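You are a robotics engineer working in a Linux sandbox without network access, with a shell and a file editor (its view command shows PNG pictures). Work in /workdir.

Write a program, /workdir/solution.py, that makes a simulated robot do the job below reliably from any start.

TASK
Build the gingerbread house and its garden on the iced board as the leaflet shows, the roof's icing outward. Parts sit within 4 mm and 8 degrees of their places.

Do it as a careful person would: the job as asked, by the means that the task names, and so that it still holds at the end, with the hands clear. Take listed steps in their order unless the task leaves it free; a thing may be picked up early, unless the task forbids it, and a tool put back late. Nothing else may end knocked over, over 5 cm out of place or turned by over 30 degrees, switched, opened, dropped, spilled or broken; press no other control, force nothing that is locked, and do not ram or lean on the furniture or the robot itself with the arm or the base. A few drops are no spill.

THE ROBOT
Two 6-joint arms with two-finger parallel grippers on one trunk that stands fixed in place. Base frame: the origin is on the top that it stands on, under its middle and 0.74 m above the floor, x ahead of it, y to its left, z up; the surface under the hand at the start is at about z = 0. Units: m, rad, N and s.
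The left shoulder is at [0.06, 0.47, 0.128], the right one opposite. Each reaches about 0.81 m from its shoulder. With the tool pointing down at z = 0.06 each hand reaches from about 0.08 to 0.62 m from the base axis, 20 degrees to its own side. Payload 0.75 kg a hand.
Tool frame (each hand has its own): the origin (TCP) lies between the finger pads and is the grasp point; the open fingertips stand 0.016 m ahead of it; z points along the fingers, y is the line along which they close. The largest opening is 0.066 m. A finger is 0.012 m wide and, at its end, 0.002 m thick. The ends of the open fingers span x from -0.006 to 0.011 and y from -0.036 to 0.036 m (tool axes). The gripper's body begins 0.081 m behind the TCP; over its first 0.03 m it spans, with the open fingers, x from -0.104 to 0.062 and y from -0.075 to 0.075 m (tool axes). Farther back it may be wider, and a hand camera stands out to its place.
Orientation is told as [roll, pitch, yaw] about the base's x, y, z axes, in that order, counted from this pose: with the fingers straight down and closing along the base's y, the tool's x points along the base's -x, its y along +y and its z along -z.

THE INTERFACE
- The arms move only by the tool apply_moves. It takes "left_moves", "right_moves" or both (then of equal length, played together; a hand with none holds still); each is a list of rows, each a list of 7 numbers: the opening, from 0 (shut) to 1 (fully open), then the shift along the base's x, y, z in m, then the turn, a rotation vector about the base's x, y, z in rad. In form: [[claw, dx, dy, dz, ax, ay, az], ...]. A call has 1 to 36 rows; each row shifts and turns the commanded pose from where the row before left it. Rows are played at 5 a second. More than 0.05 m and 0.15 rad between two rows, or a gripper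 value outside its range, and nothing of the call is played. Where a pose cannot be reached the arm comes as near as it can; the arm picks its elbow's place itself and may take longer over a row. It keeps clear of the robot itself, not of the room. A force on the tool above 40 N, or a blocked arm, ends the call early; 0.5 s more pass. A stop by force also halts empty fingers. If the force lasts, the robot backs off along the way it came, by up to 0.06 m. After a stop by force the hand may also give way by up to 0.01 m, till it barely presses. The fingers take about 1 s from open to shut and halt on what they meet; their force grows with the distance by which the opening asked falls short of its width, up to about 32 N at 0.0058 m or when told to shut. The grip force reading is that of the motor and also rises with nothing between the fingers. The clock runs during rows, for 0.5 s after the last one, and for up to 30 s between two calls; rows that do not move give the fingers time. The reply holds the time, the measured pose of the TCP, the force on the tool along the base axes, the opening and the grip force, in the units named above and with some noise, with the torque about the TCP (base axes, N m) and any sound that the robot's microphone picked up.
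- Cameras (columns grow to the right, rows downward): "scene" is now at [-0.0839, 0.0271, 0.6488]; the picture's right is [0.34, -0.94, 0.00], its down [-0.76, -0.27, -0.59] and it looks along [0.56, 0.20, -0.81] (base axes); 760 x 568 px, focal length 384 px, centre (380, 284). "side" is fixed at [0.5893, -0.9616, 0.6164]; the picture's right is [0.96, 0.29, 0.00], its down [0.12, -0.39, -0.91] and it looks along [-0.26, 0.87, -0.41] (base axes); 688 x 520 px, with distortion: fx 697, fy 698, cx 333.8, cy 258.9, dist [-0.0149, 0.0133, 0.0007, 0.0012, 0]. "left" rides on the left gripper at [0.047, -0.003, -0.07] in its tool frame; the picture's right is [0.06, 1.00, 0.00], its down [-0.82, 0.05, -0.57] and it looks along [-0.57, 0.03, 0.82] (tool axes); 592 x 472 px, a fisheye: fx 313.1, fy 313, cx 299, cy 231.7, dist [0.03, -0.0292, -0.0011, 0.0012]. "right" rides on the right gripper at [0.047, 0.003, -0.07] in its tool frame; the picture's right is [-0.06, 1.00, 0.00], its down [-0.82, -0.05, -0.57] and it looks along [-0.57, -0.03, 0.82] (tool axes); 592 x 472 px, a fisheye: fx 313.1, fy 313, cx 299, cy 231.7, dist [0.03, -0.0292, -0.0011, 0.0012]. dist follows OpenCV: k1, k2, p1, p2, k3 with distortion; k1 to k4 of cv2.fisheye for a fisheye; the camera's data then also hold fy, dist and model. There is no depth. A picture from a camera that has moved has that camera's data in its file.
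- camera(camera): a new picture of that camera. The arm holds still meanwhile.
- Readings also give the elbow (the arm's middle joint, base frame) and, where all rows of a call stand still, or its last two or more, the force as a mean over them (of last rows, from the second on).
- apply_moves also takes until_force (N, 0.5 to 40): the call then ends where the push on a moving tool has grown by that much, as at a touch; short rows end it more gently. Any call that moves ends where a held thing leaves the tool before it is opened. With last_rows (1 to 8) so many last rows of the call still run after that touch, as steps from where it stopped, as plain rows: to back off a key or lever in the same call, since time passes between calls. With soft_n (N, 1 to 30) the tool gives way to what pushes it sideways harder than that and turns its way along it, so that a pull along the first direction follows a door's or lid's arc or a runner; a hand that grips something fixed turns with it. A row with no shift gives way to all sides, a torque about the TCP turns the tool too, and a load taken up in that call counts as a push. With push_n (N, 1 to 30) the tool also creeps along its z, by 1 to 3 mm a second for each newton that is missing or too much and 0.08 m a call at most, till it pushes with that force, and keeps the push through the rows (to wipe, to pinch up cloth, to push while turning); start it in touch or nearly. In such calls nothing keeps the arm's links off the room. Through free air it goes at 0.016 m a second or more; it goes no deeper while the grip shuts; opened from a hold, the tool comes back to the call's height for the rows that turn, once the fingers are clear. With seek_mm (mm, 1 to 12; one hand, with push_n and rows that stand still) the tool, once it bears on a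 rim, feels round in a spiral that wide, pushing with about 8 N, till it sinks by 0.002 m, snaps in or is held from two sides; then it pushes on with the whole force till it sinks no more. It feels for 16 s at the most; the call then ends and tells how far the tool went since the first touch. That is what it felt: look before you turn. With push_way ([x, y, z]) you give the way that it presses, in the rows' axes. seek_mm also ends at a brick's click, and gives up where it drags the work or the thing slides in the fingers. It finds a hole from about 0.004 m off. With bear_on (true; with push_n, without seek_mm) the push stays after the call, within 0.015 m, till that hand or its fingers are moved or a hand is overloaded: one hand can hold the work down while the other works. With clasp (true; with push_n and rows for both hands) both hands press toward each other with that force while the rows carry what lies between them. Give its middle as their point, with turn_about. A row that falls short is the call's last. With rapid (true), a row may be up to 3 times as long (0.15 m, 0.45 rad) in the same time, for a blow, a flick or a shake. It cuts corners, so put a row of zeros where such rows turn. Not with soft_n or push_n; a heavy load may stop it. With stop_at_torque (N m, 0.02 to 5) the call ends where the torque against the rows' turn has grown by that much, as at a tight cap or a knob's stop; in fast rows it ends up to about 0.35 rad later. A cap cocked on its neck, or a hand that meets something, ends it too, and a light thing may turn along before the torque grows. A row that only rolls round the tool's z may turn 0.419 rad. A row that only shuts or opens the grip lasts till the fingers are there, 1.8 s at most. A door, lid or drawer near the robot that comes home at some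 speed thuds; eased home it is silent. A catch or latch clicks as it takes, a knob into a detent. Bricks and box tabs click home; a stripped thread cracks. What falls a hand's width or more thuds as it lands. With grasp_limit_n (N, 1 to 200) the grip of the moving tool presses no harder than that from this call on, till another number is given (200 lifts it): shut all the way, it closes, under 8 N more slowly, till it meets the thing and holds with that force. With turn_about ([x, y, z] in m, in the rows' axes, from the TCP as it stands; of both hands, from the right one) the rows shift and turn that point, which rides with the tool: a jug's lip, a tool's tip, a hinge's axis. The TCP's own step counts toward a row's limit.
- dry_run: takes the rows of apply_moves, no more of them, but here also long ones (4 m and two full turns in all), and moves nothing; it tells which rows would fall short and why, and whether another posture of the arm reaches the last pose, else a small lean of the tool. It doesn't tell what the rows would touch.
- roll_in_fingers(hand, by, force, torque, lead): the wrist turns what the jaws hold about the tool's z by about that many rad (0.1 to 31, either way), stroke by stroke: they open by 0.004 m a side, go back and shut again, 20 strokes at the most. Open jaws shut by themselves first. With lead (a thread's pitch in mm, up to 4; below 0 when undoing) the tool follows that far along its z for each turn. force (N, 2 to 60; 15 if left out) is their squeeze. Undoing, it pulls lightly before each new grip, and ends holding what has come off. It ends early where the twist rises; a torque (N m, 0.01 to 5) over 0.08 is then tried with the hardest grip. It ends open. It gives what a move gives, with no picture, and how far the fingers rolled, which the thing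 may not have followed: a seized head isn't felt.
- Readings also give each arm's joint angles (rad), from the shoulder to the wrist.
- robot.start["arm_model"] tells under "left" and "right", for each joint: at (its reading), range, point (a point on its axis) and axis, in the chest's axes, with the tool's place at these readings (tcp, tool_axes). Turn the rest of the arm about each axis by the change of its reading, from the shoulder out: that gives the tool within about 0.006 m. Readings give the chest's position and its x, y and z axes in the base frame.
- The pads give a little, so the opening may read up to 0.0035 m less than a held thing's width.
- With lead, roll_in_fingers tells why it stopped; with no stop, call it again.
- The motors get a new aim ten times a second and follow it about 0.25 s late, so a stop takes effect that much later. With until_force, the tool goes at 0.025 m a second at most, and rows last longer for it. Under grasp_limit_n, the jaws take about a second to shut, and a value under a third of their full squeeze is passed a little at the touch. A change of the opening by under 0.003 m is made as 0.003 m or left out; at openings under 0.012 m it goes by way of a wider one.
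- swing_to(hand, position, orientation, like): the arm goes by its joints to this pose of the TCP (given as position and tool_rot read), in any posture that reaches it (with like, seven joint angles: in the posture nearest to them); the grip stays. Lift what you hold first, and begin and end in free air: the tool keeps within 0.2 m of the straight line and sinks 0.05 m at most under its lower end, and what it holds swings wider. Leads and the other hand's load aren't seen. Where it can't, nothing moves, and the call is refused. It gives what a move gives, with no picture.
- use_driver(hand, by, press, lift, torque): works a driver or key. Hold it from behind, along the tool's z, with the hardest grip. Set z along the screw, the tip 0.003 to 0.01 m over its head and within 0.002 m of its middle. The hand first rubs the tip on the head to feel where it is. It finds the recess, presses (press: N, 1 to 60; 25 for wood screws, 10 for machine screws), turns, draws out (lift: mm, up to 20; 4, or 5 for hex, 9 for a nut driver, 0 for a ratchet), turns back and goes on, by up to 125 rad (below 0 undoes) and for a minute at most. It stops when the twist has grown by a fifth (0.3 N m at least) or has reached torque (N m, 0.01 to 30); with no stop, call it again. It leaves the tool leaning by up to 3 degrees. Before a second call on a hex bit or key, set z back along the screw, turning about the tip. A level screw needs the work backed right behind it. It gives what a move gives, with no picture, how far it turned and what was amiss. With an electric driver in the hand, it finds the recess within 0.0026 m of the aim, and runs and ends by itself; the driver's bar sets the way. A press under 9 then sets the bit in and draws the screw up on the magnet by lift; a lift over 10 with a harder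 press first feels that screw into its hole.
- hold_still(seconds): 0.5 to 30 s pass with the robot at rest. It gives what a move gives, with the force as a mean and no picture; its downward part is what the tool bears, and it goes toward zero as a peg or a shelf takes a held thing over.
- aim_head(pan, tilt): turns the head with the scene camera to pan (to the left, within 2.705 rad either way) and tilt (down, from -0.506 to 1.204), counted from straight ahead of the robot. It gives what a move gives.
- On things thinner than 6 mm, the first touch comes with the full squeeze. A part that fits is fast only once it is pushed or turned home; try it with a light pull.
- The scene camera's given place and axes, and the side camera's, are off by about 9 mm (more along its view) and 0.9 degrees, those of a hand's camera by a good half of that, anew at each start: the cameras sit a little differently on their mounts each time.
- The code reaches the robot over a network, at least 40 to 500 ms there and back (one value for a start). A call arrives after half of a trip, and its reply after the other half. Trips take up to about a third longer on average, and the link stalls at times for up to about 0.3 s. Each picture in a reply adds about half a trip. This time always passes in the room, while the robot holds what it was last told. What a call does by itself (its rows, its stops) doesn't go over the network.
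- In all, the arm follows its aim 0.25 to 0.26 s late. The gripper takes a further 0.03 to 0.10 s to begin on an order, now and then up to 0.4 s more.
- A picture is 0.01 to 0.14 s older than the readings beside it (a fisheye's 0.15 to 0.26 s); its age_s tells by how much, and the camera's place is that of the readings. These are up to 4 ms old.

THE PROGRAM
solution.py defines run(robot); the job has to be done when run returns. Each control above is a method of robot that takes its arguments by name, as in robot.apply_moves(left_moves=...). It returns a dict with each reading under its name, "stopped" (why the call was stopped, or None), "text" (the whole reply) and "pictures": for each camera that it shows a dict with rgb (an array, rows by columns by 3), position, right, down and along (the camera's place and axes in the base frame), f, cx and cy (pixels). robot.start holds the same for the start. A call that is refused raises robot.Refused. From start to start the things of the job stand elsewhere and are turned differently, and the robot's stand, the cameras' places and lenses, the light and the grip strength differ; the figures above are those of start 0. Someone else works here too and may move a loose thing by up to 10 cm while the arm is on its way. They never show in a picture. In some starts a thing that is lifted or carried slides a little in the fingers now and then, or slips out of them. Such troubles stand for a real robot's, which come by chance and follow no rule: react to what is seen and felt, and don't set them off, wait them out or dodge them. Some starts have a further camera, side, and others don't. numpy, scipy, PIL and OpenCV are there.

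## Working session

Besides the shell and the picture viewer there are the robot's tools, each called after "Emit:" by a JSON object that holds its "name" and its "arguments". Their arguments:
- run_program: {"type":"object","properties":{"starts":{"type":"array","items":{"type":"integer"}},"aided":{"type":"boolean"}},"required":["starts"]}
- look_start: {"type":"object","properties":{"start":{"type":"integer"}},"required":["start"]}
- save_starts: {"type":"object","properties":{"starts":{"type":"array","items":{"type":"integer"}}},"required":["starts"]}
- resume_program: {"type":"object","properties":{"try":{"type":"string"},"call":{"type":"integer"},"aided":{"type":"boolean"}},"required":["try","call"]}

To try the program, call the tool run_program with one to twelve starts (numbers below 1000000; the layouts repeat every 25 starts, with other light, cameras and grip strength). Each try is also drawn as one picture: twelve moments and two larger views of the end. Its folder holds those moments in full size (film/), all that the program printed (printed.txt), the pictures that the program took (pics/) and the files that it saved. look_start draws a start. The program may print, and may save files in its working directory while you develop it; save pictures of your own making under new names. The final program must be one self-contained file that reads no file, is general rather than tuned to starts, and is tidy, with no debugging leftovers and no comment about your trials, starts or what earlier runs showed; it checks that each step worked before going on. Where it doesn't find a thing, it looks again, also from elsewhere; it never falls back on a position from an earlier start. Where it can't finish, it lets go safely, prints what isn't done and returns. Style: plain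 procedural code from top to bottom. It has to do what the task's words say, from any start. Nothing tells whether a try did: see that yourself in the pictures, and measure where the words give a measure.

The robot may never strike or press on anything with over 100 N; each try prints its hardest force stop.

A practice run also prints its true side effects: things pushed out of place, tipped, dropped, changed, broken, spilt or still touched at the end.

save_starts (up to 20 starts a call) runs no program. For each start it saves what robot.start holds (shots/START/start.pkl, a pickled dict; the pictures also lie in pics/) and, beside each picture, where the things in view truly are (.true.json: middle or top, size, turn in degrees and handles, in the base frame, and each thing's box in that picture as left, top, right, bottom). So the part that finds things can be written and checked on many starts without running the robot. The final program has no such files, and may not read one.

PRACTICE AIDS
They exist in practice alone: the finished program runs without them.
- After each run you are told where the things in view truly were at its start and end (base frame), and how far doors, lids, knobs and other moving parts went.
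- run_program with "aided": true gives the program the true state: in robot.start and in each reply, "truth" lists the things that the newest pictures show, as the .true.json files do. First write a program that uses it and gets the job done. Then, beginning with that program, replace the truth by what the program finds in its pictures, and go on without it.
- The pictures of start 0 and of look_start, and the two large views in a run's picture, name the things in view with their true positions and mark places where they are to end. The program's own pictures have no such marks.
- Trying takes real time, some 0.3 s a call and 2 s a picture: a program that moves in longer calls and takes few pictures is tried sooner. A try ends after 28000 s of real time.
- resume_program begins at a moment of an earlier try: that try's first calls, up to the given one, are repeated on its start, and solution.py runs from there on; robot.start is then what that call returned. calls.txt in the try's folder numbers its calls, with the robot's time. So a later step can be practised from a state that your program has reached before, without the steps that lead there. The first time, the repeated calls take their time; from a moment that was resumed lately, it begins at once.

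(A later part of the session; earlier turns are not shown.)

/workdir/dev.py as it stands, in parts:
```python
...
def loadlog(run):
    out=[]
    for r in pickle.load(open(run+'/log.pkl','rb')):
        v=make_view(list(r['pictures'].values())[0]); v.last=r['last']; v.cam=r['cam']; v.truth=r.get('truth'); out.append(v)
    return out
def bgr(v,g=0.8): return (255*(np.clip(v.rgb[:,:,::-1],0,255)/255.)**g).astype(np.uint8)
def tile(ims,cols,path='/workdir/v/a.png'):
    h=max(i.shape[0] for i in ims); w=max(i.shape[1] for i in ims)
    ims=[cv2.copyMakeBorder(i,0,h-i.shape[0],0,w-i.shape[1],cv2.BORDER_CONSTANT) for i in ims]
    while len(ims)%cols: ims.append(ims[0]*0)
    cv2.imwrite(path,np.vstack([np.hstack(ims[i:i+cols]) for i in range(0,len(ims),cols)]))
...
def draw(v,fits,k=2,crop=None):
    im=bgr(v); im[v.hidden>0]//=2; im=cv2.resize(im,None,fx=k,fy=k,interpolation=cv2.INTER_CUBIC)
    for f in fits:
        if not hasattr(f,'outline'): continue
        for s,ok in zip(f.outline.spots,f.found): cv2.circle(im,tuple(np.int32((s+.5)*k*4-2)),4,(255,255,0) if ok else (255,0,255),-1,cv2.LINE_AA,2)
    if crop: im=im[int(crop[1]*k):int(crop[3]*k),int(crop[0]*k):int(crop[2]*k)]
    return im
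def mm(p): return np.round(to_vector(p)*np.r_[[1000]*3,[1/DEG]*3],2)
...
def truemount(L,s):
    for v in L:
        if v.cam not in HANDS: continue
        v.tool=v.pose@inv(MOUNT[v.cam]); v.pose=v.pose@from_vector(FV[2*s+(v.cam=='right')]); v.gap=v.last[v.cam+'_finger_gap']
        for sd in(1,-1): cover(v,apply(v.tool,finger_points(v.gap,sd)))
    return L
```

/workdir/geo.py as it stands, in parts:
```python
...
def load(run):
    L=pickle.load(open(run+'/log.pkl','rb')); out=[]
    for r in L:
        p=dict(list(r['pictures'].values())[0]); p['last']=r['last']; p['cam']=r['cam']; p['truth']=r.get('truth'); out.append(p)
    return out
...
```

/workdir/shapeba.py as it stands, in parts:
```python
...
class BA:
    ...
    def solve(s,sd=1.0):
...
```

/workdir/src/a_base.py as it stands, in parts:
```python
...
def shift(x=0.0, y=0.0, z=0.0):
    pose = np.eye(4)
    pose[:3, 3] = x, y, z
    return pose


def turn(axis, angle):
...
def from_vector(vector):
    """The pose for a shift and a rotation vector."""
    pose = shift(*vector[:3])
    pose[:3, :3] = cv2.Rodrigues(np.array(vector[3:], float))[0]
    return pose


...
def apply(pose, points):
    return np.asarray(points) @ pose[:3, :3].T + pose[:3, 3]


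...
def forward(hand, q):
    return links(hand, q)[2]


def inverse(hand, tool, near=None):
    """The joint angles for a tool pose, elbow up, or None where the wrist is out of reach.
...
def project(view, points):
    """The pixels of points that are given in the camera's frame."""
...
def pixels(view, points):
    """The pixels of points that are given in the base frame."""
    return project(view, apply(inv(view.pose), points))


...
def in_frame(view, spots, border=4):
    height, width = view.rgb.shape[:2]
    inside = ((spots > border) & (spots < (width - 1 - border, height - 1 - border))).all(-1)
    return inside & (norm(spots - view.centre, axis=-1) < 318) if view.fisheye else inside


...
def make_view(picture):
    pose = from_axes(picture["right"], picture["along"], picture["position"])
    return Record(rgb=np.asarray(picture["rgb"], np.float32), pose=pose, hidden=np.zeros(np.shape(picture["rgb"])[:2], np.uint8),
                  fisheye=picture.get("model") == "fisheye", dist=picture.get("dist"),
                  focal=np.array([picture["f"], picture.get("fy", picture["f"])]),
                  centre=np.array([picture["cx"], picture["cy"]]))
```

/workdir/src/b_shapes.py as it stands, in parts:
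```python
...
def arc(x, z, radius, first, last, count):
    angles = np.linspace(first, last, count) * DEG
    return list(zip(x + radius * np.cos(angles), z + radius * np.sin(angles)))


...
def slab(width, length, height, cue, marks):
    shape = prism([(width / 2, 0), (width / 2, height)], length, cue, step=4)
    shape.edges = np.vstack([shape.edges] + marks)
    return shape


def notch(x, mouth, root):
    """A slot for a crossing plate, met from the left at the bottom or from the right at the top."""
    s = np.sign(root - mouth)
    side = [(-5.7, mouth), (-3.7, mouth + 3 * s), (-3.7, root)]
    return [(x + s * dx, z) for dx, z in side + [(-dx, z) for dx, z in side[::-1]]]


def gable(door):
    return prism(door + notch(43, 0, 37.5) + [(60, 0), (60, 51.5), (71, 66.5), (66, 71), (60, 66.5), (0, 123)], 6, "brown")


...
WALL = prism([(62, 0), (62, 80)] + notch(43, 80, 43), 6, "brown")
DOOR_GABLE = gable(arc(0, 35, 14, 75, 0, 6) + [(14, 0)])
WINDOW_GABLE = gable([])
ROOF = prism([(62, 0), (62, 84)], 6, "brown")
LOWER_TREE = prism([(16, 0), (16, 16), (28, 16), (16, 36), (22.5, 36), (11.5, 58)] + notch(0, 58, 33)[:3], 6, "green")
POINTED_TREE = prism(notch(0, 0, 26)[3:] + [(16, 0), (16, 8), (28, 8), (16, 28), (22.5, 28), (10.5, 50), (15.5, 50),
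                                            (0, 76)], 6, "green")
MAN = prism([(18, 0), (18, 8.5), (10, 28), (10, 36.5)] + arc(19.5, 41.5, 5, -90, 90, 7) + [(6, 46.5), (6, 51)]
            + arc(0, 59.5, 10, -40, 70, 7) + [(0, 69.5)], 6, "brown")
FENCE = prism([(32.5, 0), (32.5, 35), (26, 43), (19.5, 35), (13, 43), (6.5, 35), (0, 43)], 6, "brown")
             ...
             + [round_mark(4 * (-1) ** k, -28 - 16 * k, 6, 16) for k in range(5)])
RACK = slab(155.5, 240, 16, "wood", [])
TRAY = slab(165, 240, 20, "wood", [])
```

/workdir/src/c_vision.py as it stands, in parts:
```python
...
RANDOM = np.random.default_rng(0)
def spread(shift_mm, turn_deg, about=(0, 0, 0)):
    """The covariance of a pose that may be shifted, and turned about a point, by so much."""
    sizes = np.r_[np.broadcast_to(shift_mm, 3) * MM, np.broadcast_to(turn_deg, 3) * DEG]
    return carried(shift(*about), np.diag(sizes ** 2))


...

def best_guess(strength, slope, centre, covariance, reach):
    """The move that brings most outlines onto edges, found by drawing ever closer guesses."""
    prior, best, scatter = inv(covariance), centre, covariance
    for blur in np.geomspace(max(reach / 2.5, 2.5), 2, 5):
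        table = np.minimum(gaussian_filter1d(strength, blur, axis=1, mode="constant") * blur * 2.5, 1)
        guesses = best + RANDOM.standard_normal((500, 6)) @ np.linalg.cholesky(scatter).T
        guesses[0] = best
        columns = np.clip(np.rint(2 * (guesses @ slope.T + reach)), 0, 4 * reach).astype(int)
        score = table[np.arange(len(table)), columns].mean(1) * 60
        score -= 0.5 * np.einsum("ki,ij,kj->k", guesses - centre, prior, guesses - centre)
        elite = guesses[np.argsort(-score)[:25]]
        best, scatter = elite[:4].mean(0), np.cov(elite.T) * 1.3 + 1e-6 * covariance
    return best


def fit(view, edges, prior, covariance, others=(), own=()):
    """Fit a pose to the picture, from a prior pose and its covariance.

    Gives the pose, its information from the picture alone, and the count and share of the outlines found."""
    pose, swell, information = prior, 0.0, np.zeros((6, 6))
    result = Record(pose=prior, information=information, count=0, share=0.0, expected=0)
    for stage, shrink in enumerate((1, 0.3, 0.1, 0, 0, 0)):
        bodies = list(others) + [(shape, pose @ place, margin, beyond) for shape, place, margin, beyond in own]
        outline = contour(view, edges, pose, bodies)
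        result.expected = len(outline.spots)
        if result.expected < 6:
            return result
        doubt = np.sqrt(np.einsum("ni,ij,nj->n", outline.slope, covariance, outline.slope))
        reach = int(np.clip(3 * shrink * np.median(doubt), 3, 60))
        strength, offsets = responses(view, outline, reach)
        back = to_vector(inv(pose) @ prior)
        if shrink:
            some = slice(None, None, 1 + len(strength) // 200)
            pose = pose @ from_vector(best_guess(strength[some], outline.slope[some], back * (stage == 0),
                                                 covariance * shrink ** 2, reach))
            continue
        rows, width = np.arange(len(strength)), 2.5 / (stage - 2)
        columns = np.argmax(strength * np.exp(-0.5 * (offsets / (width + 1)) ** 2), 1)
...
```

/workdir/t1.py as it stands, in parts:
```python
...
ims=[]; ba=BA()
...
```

View /workdir/v/a.png

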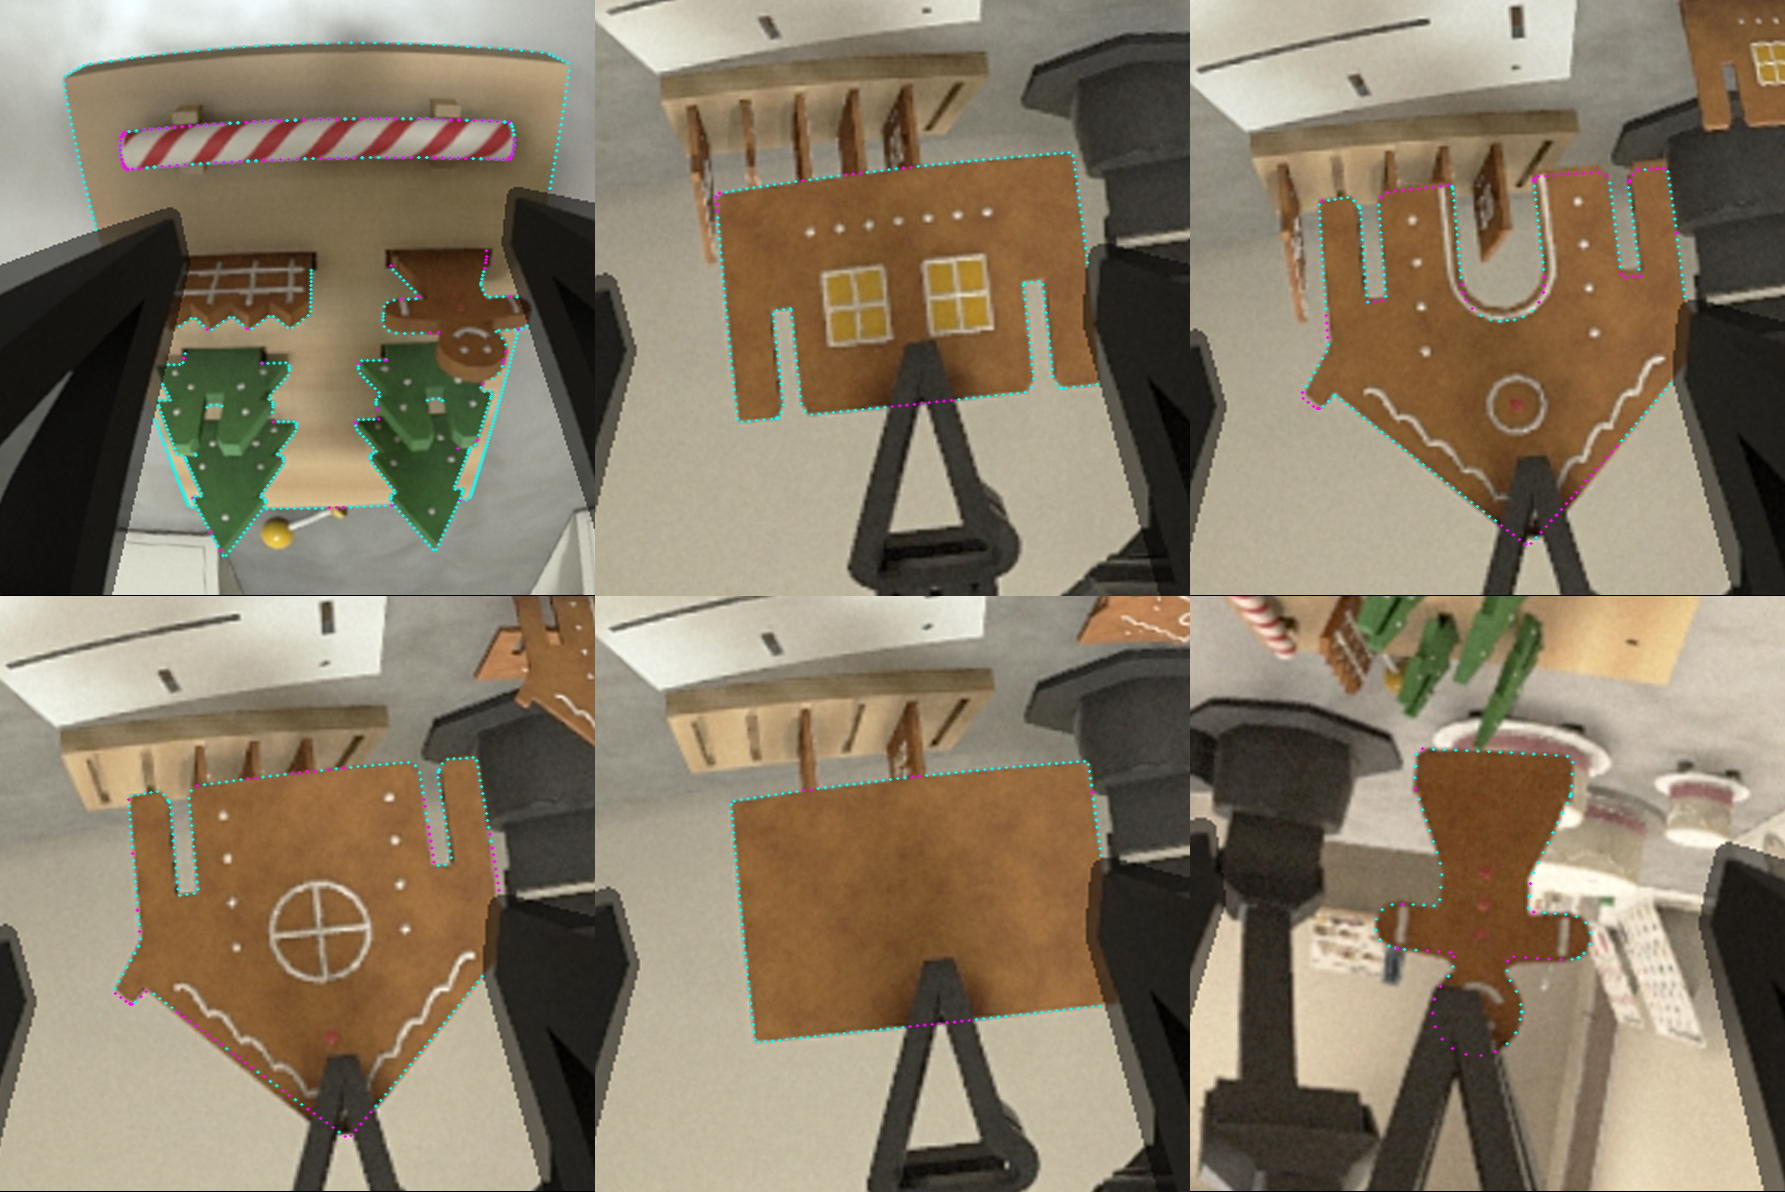

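```bash
cd /workdir && python - <<'E'
s=open('src/b_shapes.py').read()
s=s.replace("RACK = slab(155.5, 240, 16","RACK = slab(156, 240, 20")
s=s.replace("(60, 51.5), (71, 66.5), (66, 71), (60, 66.5), (0, 123)]","(60, 51), (71, 66.8), (65.5, 72.3), (60.3, 67.1), (4.5, 123)]").replace("arc(0, 35, 14, 75, 0, 6)","arc(0, 36, 14, 75, 0, 6)")
s=s.replace("notch(0, 58, 33)","notch(0, 58, 32.5)").replace("notch(0, 0, 26)","notch(0, 0, 27)").replace("(-5.7, mouth), (-3.7, mouth + 3 * s)","(-6.2, mouth), (-3.7, mouth + 3.2 * s)").replace("notch(43, 0, 37.5)","notch(43, 0, 37)")
s=s.replace("(10, 28), (10, 36.5)] + arc(19.5, 41.5, 5, -90, 90, 7) + [(6, 46.5), (6, 51)]","(9.8, 27.5), (9.8, 36)] + arc(19.5, 41, 5, -90, 90, 7) + [(6, 46), (6, 50.5)]").replace("arc(0, 59.5, 10, -40, 70, 7)","arc(0, 59, 10.5, -40, 70, 7)").replace("(15.5, 50),","(15.2, 50),")
open('src/b_shapes.py','w').write(s)
E
python t1.py | tail -1; cat > t2.py <<'E'
from shapeba import *
L=truemount(loadlog('runs/008_start1'),1); ims=[]
for i0,sh,dz in((0,WALL,5),(9,DOOR_GABLE,11),(18,WINDOW_GABLE,11),(27,ROOF,5)):
  for i in (i0+3,i0+4,i0+8):
    v=L[i]; P=v.tool@shift(z=-dz*MM+sh.height)@turn('x',np.pi)
    cov=spread((5,.7,4),(1.5,2,1),(0,0,sh.height)); f=fit(v,sh.edges,P,cov,own=[(sh,np.eye(4),0,True)])
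    C=inv(f.information+inv(cov))
    print(i,v.gap,f.count,f.expected,round(f.swell,2),mm(turn('x',np.pi)@inv(v.tool)@f.pose@shift(z=sh.height)),np.sqrt(np.diag(C))*np.r_[[1000]*3,[1/DEG]*3])
    if i==i0+8 or i==i0+4: ims.append(draw(v,[f],2,(170,0,420,400)))
tile(ims,4)
E
python t2.py
```

```text
DOOR_GABLE -3.6,49.5>3.6,49.5 -0.54 +-0.13 | DOOR_GABLE 12.1,43.0>13.5,39.6 -1.69 +-0.25 | DOOR_GABLE 13.5,39.6>14.0,36.0 1.23 +-0.15 | DOOR_GABLE 3.6,49.5>7.0,48.1 -0.60 +-0.14 | DOOR_GABLE 36.8,0.0>39.3,3.2 -0.37 +-0.14 | DOOR_GABLE 39.3,37.0>46.7,37.0 -0.26 +-0.12 | DOOR_GABLE 46.7,3.2>49.2,0.0 -0.29 +-0.11 | DOOR_GABLE 49.2,0.0>60.0,0.0 -0.33 +-0.14 | DOOR_GABLE 60.0,51.0>71.0,66.8 a 0.28 +-0.11 | DOOR_GABLE 60.3,67.1>4.5,123.0 a 0.29 +-0.06 | DOOR_GABLE 60.3,67.1>4.5,123.0 b 0.20 +-0.08 | DOOR_GABLE 65.5,72.3>60.3,67.1 -0.88 +-0.09 | DOOR_GABLE 7.0,48.1>9.9,45.9 -1.08 +-0.14 | DOOR_GABLE 71.0,66.8>65.5,72.3 -0.29 +-0.07 | DOOR_GABLE 9.9,45.9>12.1,43.0 -1.55 +-0.14 | LOWER_TREE 11.5,58.0>6.2,58.0 -0.52 +-0.12 | LOWER_TREE 16.0,0.0>16.0,16.0 -0.30 +-0.12 | LOWER_TREE 16.0,16.0>28.0,16.0 0.28 +-0.09 | LOWER_TREE 28.0,16.0>16.0,36.0 a -0.32 +-0.05 | LOWER_TREE 3.7,32.5>-3.7,32.5 -0.25 +-0.11 | LOWER_TREE 6.2,58.0>3.7,54.8 -0.37 +-0.09 | MAN -18.0,0.0>18.0,0.0 0.33 +-0.31 | MAN 10.5,58.4>10.1,61.7 -0.22 +-0.10 | MAN 19.5,36.0>22.0,36.7 0.22 +-0.13 | MAN 19.5,46.0>6.0,46.0 0.71 +-0.13 | MAN 3.6,68.9>-0.0,69.5 -0.35 +-0.39 | MAN 3.6,68.9>0.0,69.5 -0.28 +-0.38 | MAN 6.5,67.2>3.6,68.9 -0.42 +-0.17 | MAN 8.0,52.3>9.8,55.1 -0.25 +-0.12 | MAN 8.8,64.8>6.5,67.2 -0.25 +-0.11 | MAN 9.8,36.0>19.5,36.0 -0.29 +-0.11 | POINTED_TREE 10.5,50.0>15.2,50.0 0.37 +-0.10 | POINTED_TREE 15.2,50.0>-0.0,76.0 a 0.25 +-0.05 | POINTED_TREE 15.2,50.0>-0.0,76.0 b -0.32 +-0.05 | POINTED_TREE 15.2,50.0>0.0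,76.0 a 0.23 +-0.05 | POINTED_TREE 15.2,50.0>0.0,76.0 b -0.55 +-0.06 | POINTED_TREE 16.0,8.0>28.0,8.0 0.29 +-0.10 | POINTED_TREE 28.0,8.0>16.0,28.0 a -0.43 +-0.05 | RACK 78.0,20.0>-78.0,20.0 -0.94 +-0.12 | RACK y 1 0.31 +-0.10 | TRAY 82.5,20.0>-82.5,20.0 -0.28 +-0.08 | TRAY y 1 -0.45 +-0.07 | WALL 46.7,43.0>39.3,43.0 -0.33 +-0.09 | WALL 46.7,76.8>46.7,43.0 -0.24 +-0.04 | WALL 49.2,80.0>46.7,76.8 -0.39 +-0.08 | WINDOW_GABLE 46.7,3.2>49.2,0.0 -0.28 +-0.10 | WINDOW_GABLE 49.2,0.0>60.0,0.0 -0.22 +-0.14 | WINDOW_GABLE 60.0,51.0>71.0,66.8 a 0.29 +-0.10 | WINDOW_GABLE 60.3,67.1>4.5,123.0 a 0.26 +-0.06 | WINDOW_GABLE 60.3,67.1>4.5,123.0 b 0.28 +-0.06 | WINDOW_GABLE 65.5,72.3>60.3,67.1 -0.90 +-0.09 | WINDOW_GABLE 71.0,66.8>65.5,72.3 -0.38 +-0.07 | 3 0.0034 91 109 -0.54 [-1.98 -0.57 -9.84  0.25 -0.1  -0.04] [0.62 0.21 0.64 0.15 0.47 0.04]
4 0.0034 89 100 -0.47 [ -2.45  -0.46 -11.42  -0.15  -0.45  -0.06] [0.64 0.16 0.59 0.12 0.51 0.04]
8 0.0034 86 103 -0.5 [ -2.25  -0.45 -10.63  -0.47   0.16  -0.05] [0.6  0.16 1.39 0.12 0.52 0.04]
12 0.0043 148 161 -0.52 [-10.16  -0.68   1.23   0.74  -0.43   0.15] [1.13 0.13 1.3  0.06 0.16 0.05]
13 0.0043 113 127 -0.37 [-7.01 -0.63  4.13  0.44 -0.36  0.1 ] [1.14 0.18 1.37 0.09 0.2  0.04]
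17 0.0043 112 127 -0.33 [-6.44 -0.41  4.59  0.02 -0.33 -0.03] [1.17 0.17 1.41 0.09 0.17 0.04]
21 0.0043 117 127 -0.29 [-5.71 -0.4   4.93  0.6  -0.65  0.01] [0.93 0.14 1.07 0.08 0.14 0.04]
22 0.0043 111 123 -0.25 [-3.22 -0.31  7.09  0.15 -0.3   0.03] [1.04 0.17 1.18 0.1  0.15 0.04]
26 0.0043 118 123 -0.26 [-2.85 -0.25  7.43 -0.03 -0.49 -0.04] [1.03 0.16 1.25 0.09 0.15 0.04]
30 0.0038 60 72 -0.33 [ 0.09 -0.48 -5.31  0.05 -0.43 -0.01] [5.15 2.2  1.67 1.5  0.84 0.04]
31 0.0038 64 70 -0.34 [ 0.16 -0.38 -5.65  0.05 -0.79 -0.05] [5.13 2.2  1.63 1.5  0.79 0.03]
35 0.0038 62 77 -0.87 [ -6.84  -0.2  -12.63  -0.     0.23  -0.14] [2.22 2.17 1.61 1.48 0.81 0.04]
```

View /workdir/v/a.png

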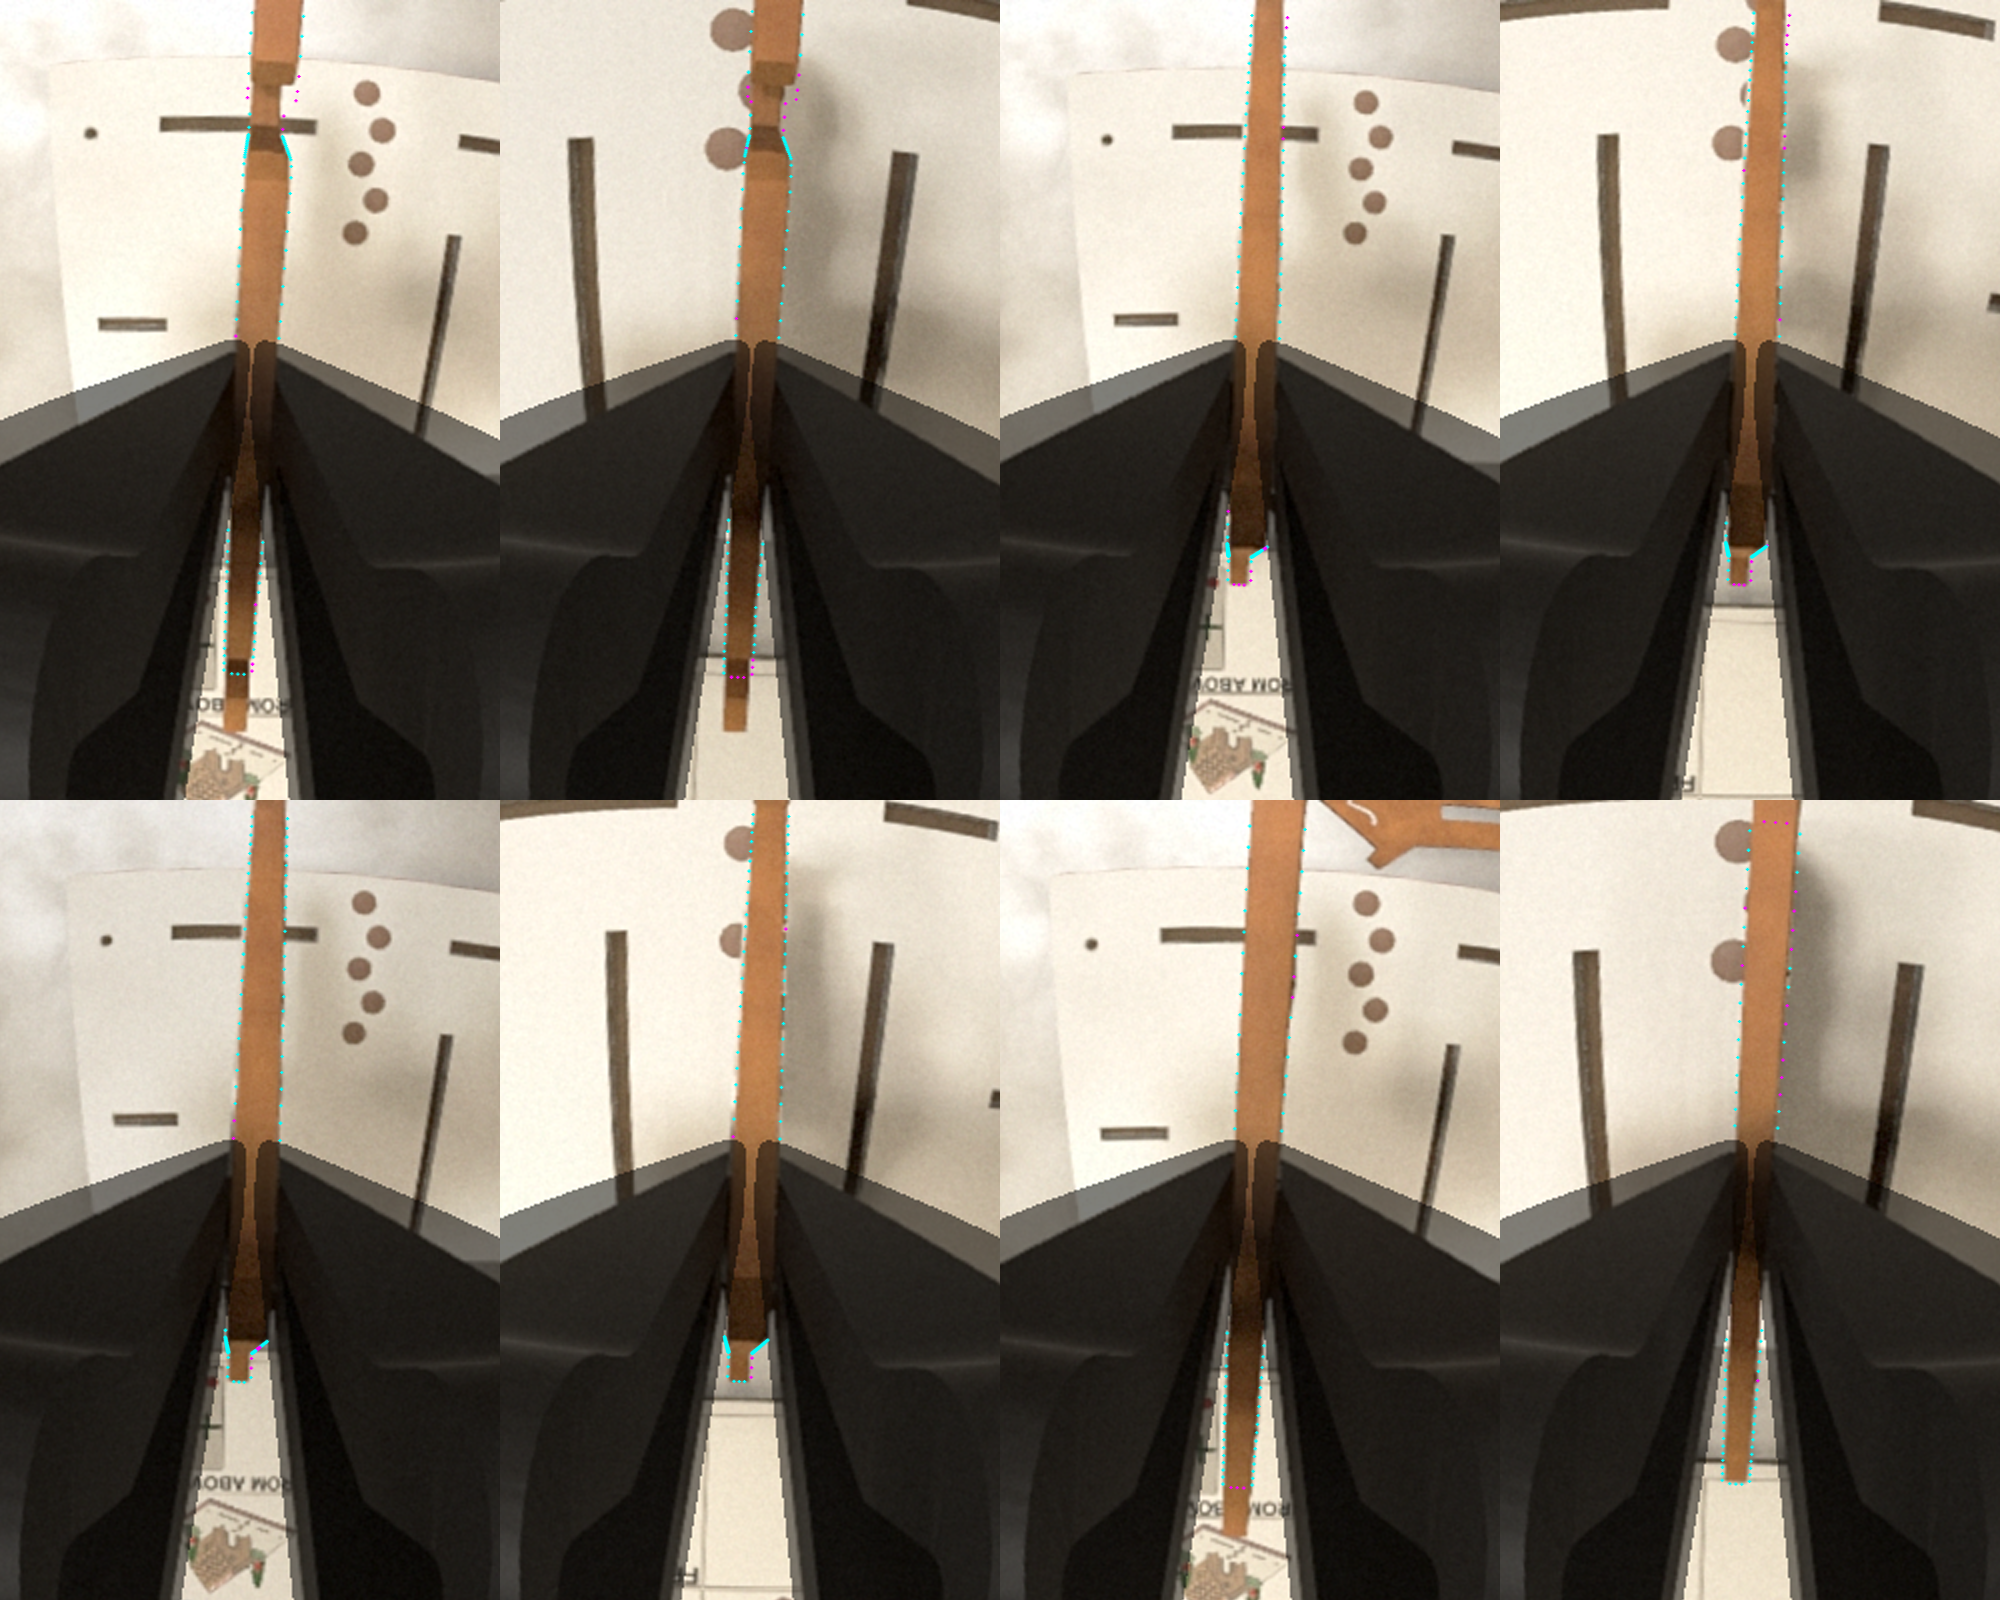

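```bash
cd /workdir && python - <<'E'
s=open('src/b_shapes.py').read()
s=s.replace("RACK = slab(156, 240, 20","RACK = slab(156, 240, 19.5")
s=s.replace("(60, 51), (71, 66.8), (65.5, 72.3), (60.3, 67.1), (4.5, 123)]","(60, 50.5), (71, 66.6), (65.9, 71.7), (61, 66.8), (4.8, 123)]").replace("arc(0, 36, 14, 75, 0, 6)","arc(0, 36.5, 14.5, 75, 0, 6)").replace("[(14, 0)]","[(14.5, 0)]")
s=s.replace("(-6.2, mouth), (-3.7, mouth + 3.2 * s)","(-6.7, mouth), (-3.7, mouth + 3 * s)")
s=s.replace("arc(19.5, 41, 5, -90, 90, 7) + [(6, 46), (6, 50.5)]","arc(19.5, 41.2, 5.1, -90, 90, 7) + [(6, 46.6), (6, 50.5)]").replace("arc(0, 59, 10.5,","arc(0, 59, 10.4,")
open('src/b_shapes.py','w').write(s)
s=open('src/c_vision.py').read()
a=s.index("def best_guess"); b=s.index("def fit(")
s=s[:a]+'''def doubts(slope, covariance):
    """By how many pixels each outline is uncertain."""
    return np.sqrt(((slope @ covariance) * slope).sum(1))


def best_guess(strength, slope, centre, covariance, reach):
    """The move that brings most outlines onto edges, found by drawing ever closer guesses.

    Outlines that alone tell about some direction count for more."""
    belief, best, scatter = inv(covariance), centre, covariance
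    worth = doubts(slope, inv(belief + slope.T @ slope)) ** 2 + 3 / len(slope)
    blurs = np.array([1.6, 2.5, 4, 7, 12, 20])
    tables = np.stack([np.minimum(gaussian_filter1d(strength, blur, axis=1, mode="constant") * blur * 2.5, 1)
                       for blur in blurs])
    rows = np.arange(len(slope))
    for _ in range(7):
        table = tables[np.minimum(np.searchsorted(blurs, 0.7 * doubts(slope, scatter)), 5), rows]
        guesses = best + RANDOM.standard_normal((600, 6)) @ np.linalg.cholesky(scatter).T
        columns = np.clip(np.rint(2 * (guesses @ slope.T + reach)), 0, 4 * reach).astype(int)
        score = 8 * table[rows, columns] @ worth - 0.5 * doubts(guesses - centre, belief) ** 2
        elite = guesses[np.argsort(-score)[:30]]
        best, scatter = elite[:8].mean(0), np.cov(elite.T) * 1.4 + 1e-6 * covariance
    return best


'''+s[b:]
s=s.replace('''        doubt = np.sqrt(np.einsum("ni,ij,nj->n", outline.slope, covariance, outline.slope))
        reach = int(np.clip(3 * shrink * np.median(doubt), 3, 60))
''','''        reach = int(np.clip(3 * shrink * doubts(outline.slope, covariance).max(), 3, 60))
''').replace("(1, 0.3, 0.1, 0, 0, 0)","(1, 0.4, 0.15, 0, 0, 0)")
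open('src/c_vision.py','w').write(s)
E
python t2.py; python t2.py | cut -c1-80; cat > t3.py <<'E'
from dev import *
def toolof(r,h):
    T=shift(*r[h+'_position']); T[:3,:3]=Rotation.from_euler('xyz',r[h+'_tool_rot']).as_matrix(); return T@DOWN
E=[]
for s in range(25):
    d=pickle.load(open(f'shots/{s}/start.pkl','rb'))
    for h in HANDS:
        q=np.array(d[h+'_joint angles'])[[0,1,3,4,5,6]]*JOINT_SIGN[h]; E.append(np.r_[mm(inv(forward(h,q))@toolof(d,h)),(inverse(h,toolof(d,h))-q)*1000,d['chest position'],np.ravel(d['chest axes'])[:3]])
print(np.mean(E,0),np.std(E,0)); print(str(d['arm_model']['left'])[:700])
E
python t3.py
```

```text
3 0.0034 52 127 0.04 [ 1.14  0.47  3.3  -2.08  1.43 -0.16] [1.02 0.35 0.87 0.27 1.06 0.07]
4 0.0034 59 103 -0.08 [-2.92 -0.74  2.37  0.15 -0.13 -0.01] [1.22 0.2  1.09 0.14 1.3  0.05]
8 0.0034 60 110 -0.04 [-3.03 -0.77  3.24  0.4  -0.79 -0.04] [1.32 0.24 1.17 0.17 1.38 0.05]
12 0.0043 146 162 -0.49 [-9.83 -0.67  1.27  0.73 -0.5   0.16] [1.19 0.13 1.37 0.06 0.16 0.05]
13 0.0043 114 128 -0.4 [-6.81 -0.62  4.01  0.46 -0.36  0.11] [1.11 0.17 1.31 0.09 0.21 0.05]
17 0.0043 114 128 -0.34 [-6.57 -0.41  4.18  0.01 -0.4  -0.03] [1.2  0.17 1.44 0.09 0.16 0.04]
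21 0.0043 122 128 -0.28 [-6.08 -0.39  4.24  0.58 -0.72  0.01] [0.96 0.14 1.11 0.08 0.13 0.04]
22 0.0043 109 124 -0.21 [-3.58 -0.34  6.51  0.2  -0.57  0.03] [1.06 0.17 1.3  0.09 0.18 0.04]
26 0.0043 113 123 -0.24 [-2.89 -0.25  7.1  -0.03 -0.57 -0.03] [1.05 0.16 1.27 0.09 0.15 0.04]
30 0.0038 72 81 -0.66 [-11.69  -0.4   -2.61   0.07   1.2   -0.06] [2.29 2.15 1.4  1.47 0.74 0.04]
31 0.0038 73 80 -0.69 [-12.49  -0.28  -2.39   0.15   1.02  -0.08] [2.33 2.2  1.37 1.5  0.72 0.03]
35 0.0038 64 79 -0.88 [ -6.7   -0.2  -12.36  -0.     0.08  -0.15] [2.21 2.17 1.66 1.48 0.84 0.04]
3 0.0034 52 127 0.04 [ 1.14  0.47  3.3  -2.08  1.43 -0.16] [1.02 0.35 0.87 0.27 
4 0.0034 59 103 -0.08 [-2.92 -0.74  2.37  0.15 -0.13 -0.01] [1.22 0.2  1.09 0.14
8 0.0034 60 110 -0.04 [-3.03 -0.77  3.24  0.4  -0.79 -0.04] [1.32 0.24 1.17 0.17
12 0.0043 146 162 -0.49 [-9.83 -0.67  1.27  0.73 -0.5   0.16] [1.19 0.13 1.37 0.
13 0.0043 114 128 -0.4 [-6.81 -0.62  4.01  0.46 -0.36  0.11] [1.11 0.17 1.31 0.0
17 0.0043 114 128 -0.34 [-6.57 -0.41  4.18  0.01 -0.4  -0.03] [1.2  0.17 1.44 0.
21 0.0043 122 128 -0.28 [-6.08 -0.39  4.24  0.58 -0.72  0.01] [0.96 0.14 1.11 0.
22 0.0043 109 124 -0.21 [-3.58 -0.34  6.51  0.2  -0.57  0.03] [1.06 0.17 1.3  0.
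26 0.0043 113 123 -0.24 [-2.89 -0.25  7.1  -0.03 -0.57 -0.03] [1.05 0.16 1.27 0.
30 0.0038 72 81 -0.66 [-11.69  -0.4   -2.61   0.07   1.2   -0.06] [2.29 2.15 1.4
31 0.0038 73 80 -0.69 [-12.49  -0.28  -2.39   0.15   1.02  -0.08] [2.33 2.2  1.3
35 0.0038 64 79 -0.88 [ -6.7   -0.2  -12.36  -0.     0.08  -0.15] [2.21 2.17 1.6
[ 0.28  0.05 -0.31  0.   -0.04 -0.01  0.08 -1.4   0.7  -0.09  0.35 -0.2   0.    0.    0.13  1.    0.    0.  ] [0.23 0.32 0.31 0.05 0.06 0.08 0.82 1.17 2.   1.1  1.37 1.13 0.   0.   0.   0.   0.   0.  ]
{'at': [0.51173, -0.24574, 0.0, 1.52821, -0.00035, 1.87064, 0.51068], 'range': [[-3.05433, 3.05433], [-1.81514, 1.22173], [0.0, 0.0], [0.03491, 3.10669], [-3.05433, 3.05433], [-1.8326, 2.19911], [-3.05433, 3.05433]], 'point': [[0.06, 0.47, -0.048], [0.06, 0.47, 0.0], [0.06, 0.47, 0.0], [0.0467, 0.4775, 0.3055], [0.2139, 0.3836, 0.3624], [0.2975, 0.3366, 0.3908], [0.2965, 0.3372, 0.2861]], 'axis': [[0.0, 0.0, -1.0], [0.4896, 0.8719, 0.0], [0.0, 0.0, 0.0], [0.4896, 0.8719, 0.0], [-0.8359, 0.4694, -0.2844], [0.4896, 0.872, 0.0003], [0.0098, -0.0058, 0.9999]], 'slides': [False, False, False, False, False, False, False], 'tcp': [0.2956, 0.3378, 0.1911], 'tool_axes': [[-1.0, 0.0001, 0.009], [0.000
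```

```bash
cd /workdir && cat > t1.py <<'E'
from dev import *
ims=[]
for s in range(25):
    d=pickle.load(open(f'shots/{s}/start.pkl','rb')); v=make_view(d['pictures']['side']); w=make_view(d['pictures']['scene'])
    X,Y=np.meshgrid(np.arange(.70,-.1,-.0028),np.arange(.68,-.5,-.0032),indexing='ij'); P=np.stack([X,Y,0*X],-1)
    a=pixels(w,P).astype(np.float32); b=pixels(v,P).astype(np.float32)
    im=cv2.remap(bgr(w,1),a[...,0],a[...,1],1); im2=cv2.remap(bgr(v,1),b[...,0],b[...,1],1); m=~in_frame(w,a,0); im[m]=im2[m]
    for x in(.55,.5,.05,0): im[int((.7-x)/.0028),::3]=(255,0,0)
    for y in(0,-.3): im[::3,int((.68-y)/.0032)]=(255,0,0)
    cv2.putText(im,str(s),(5,25),0,0.8,(0,255,255),2); ims.append(im)
tile(ims,5)
E
python t1.py
```

```text
(no output)
```

View /workdir/v/a.png

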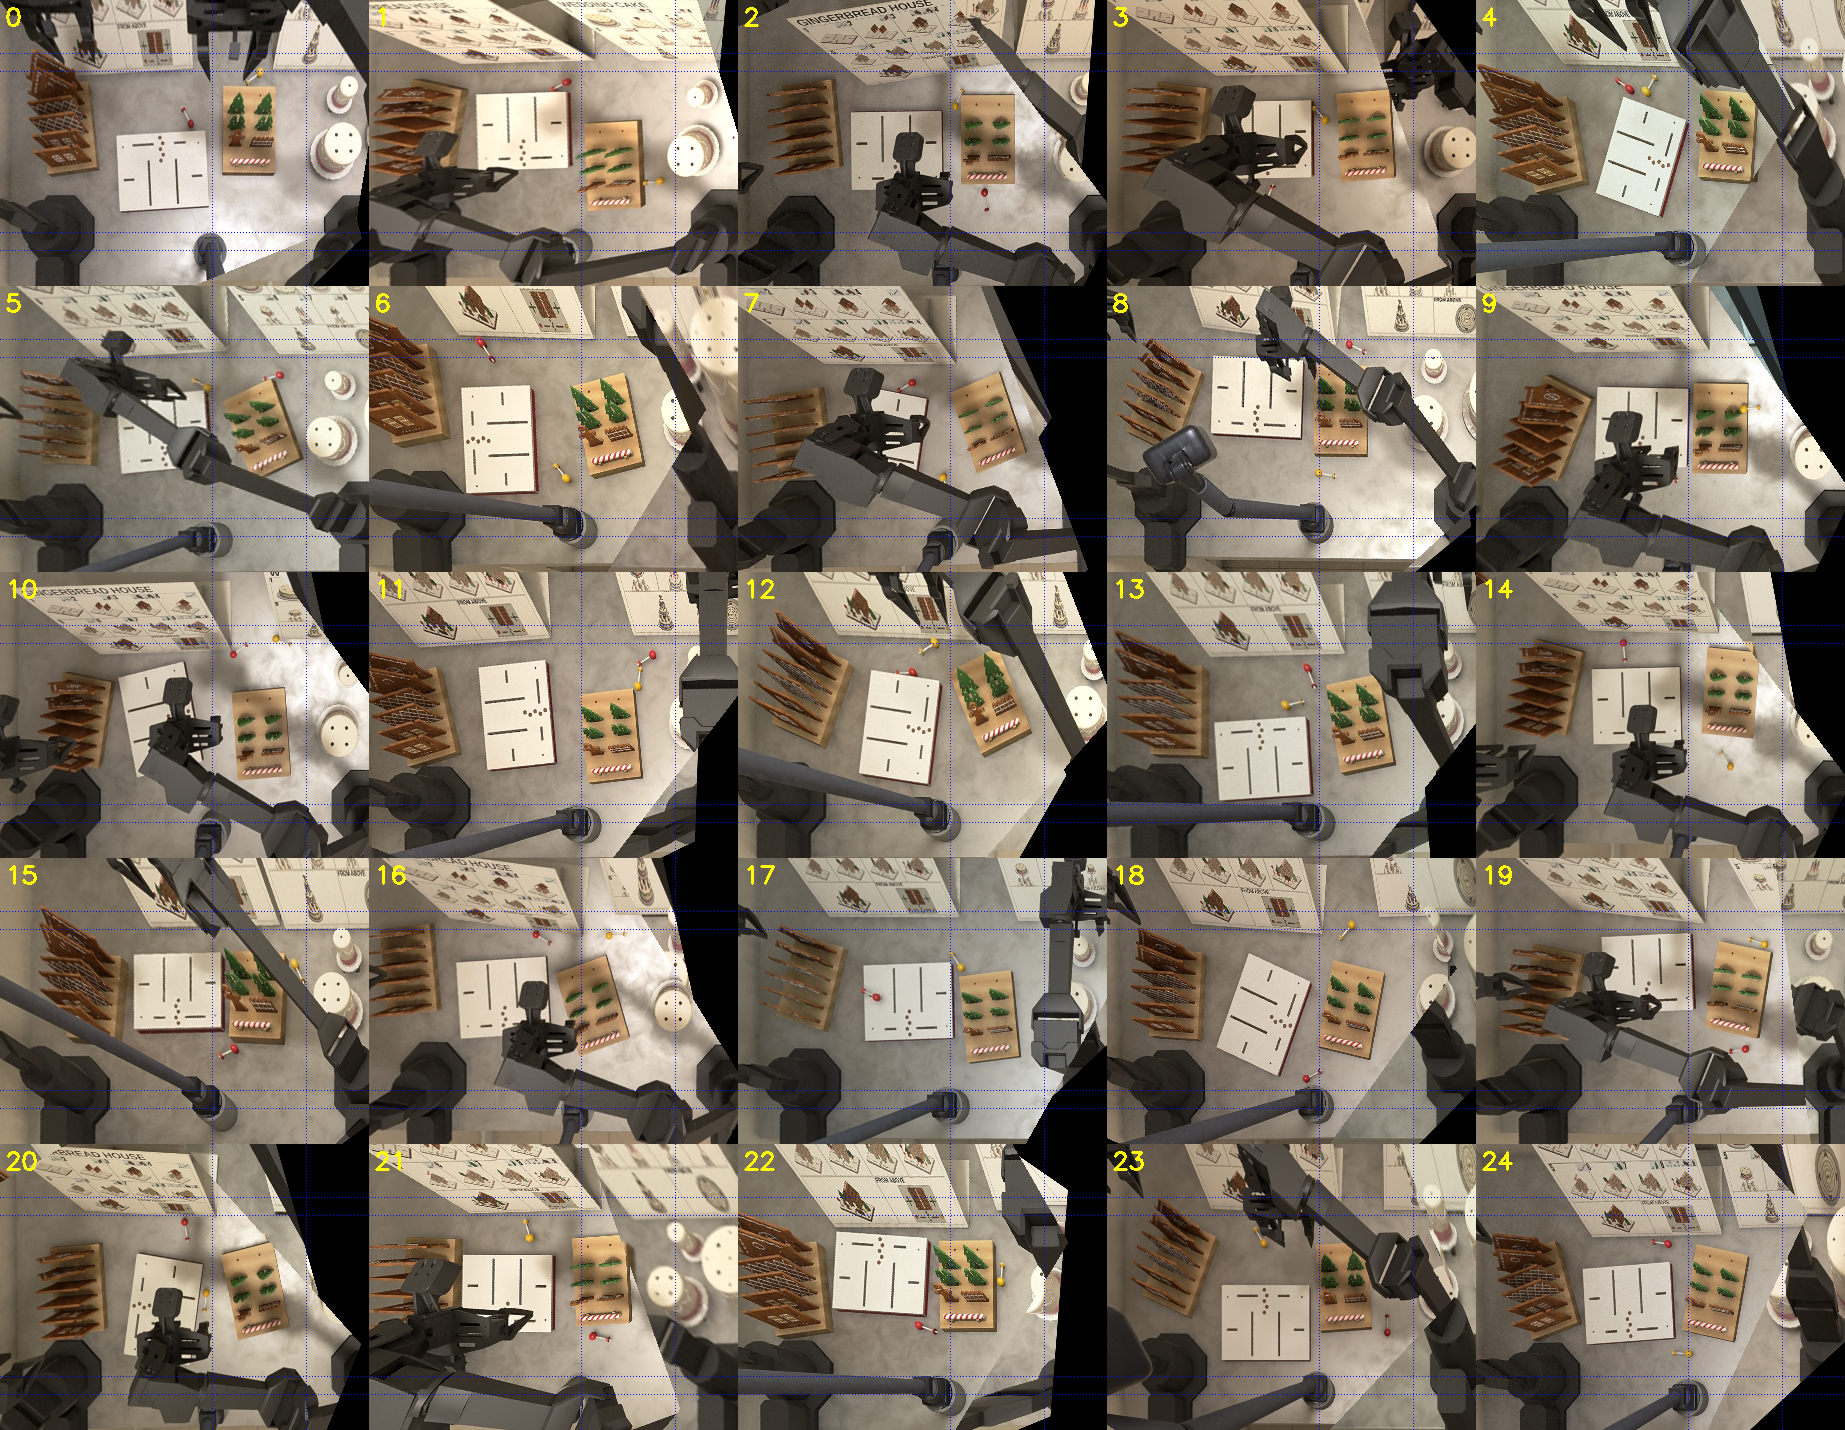

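```bash
cd /workdir && cat > t1.py <<'E'
from dev import *
d=pickle.load(open(f'shots/17/start.pkl','rb'))
tile([bgr(make_view(d['pictures'][c]),1) for c in('scene','side')],2)
E
python t1.py
```

```text
(no output)
```

View /workdir/v/a.png

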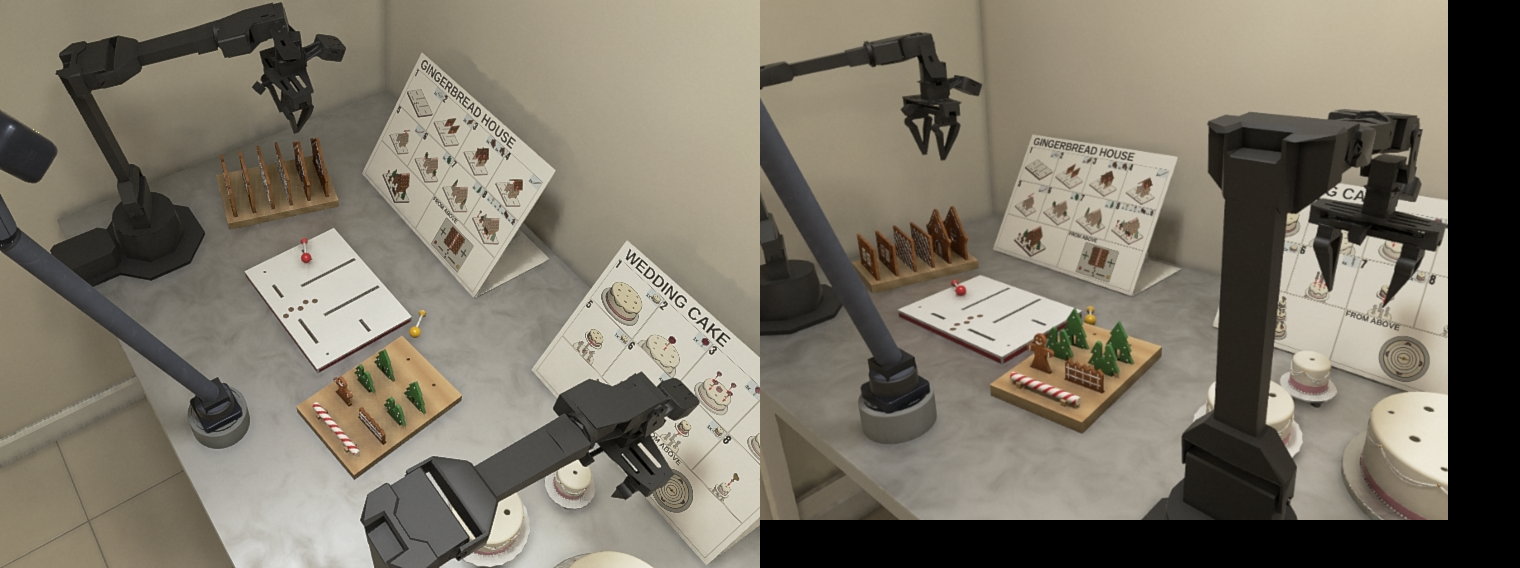

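```bash
cd /workdir && cat > t1.py <<'E'
from dev import *
d=pickle.load(open(f'shots/17/start.pkl','rb'))
V=[make_view(d['pictures'][c]) for c in('scene','side')]; U=[np.array([(422,53),(555,170),(475,296),(363,173)]),np.array([(273,135),(417,155),(373,295),(233,252)])]
def f(x):
    P=apply(shift(x[0],x[1])@turn('z',x[2]),[(x[5],x[3],x[4]),(x[5],-x[3],x[4]),(0,-x[3],0),(0,x[3],0)]); r=[]
    for k in range(2):
        e=x[6+6*k:12+6*k]; r+=[(project(V[k],apply(inv(V[k].pose@from_vector(e)),P))-U[k]).ravel(),e/[.006,.006,.009,.009,.009,.009]]
    return np.concatenate(r)
x=solve(f,np.r_[.55,.2,0,.2,.27,.1,np.zeros(12)],20); print(x[:6]*1000,f(x))
E
python t1.py
```

```text
[527.39 188.52   9.55 205.73 258.91 148.32] [ 0.1  -0.28  0.29 -0.43 -0.55  0.07  0.01  0.69 -0.36 -0.24 -0.36 -0.07 -0.85 -0.25 -1.06 -0.11  0.17  0.84  0.03  0.33  0.94 -1.08  0.35  0.57  0.46 -0.01  0.49  0.83]
```

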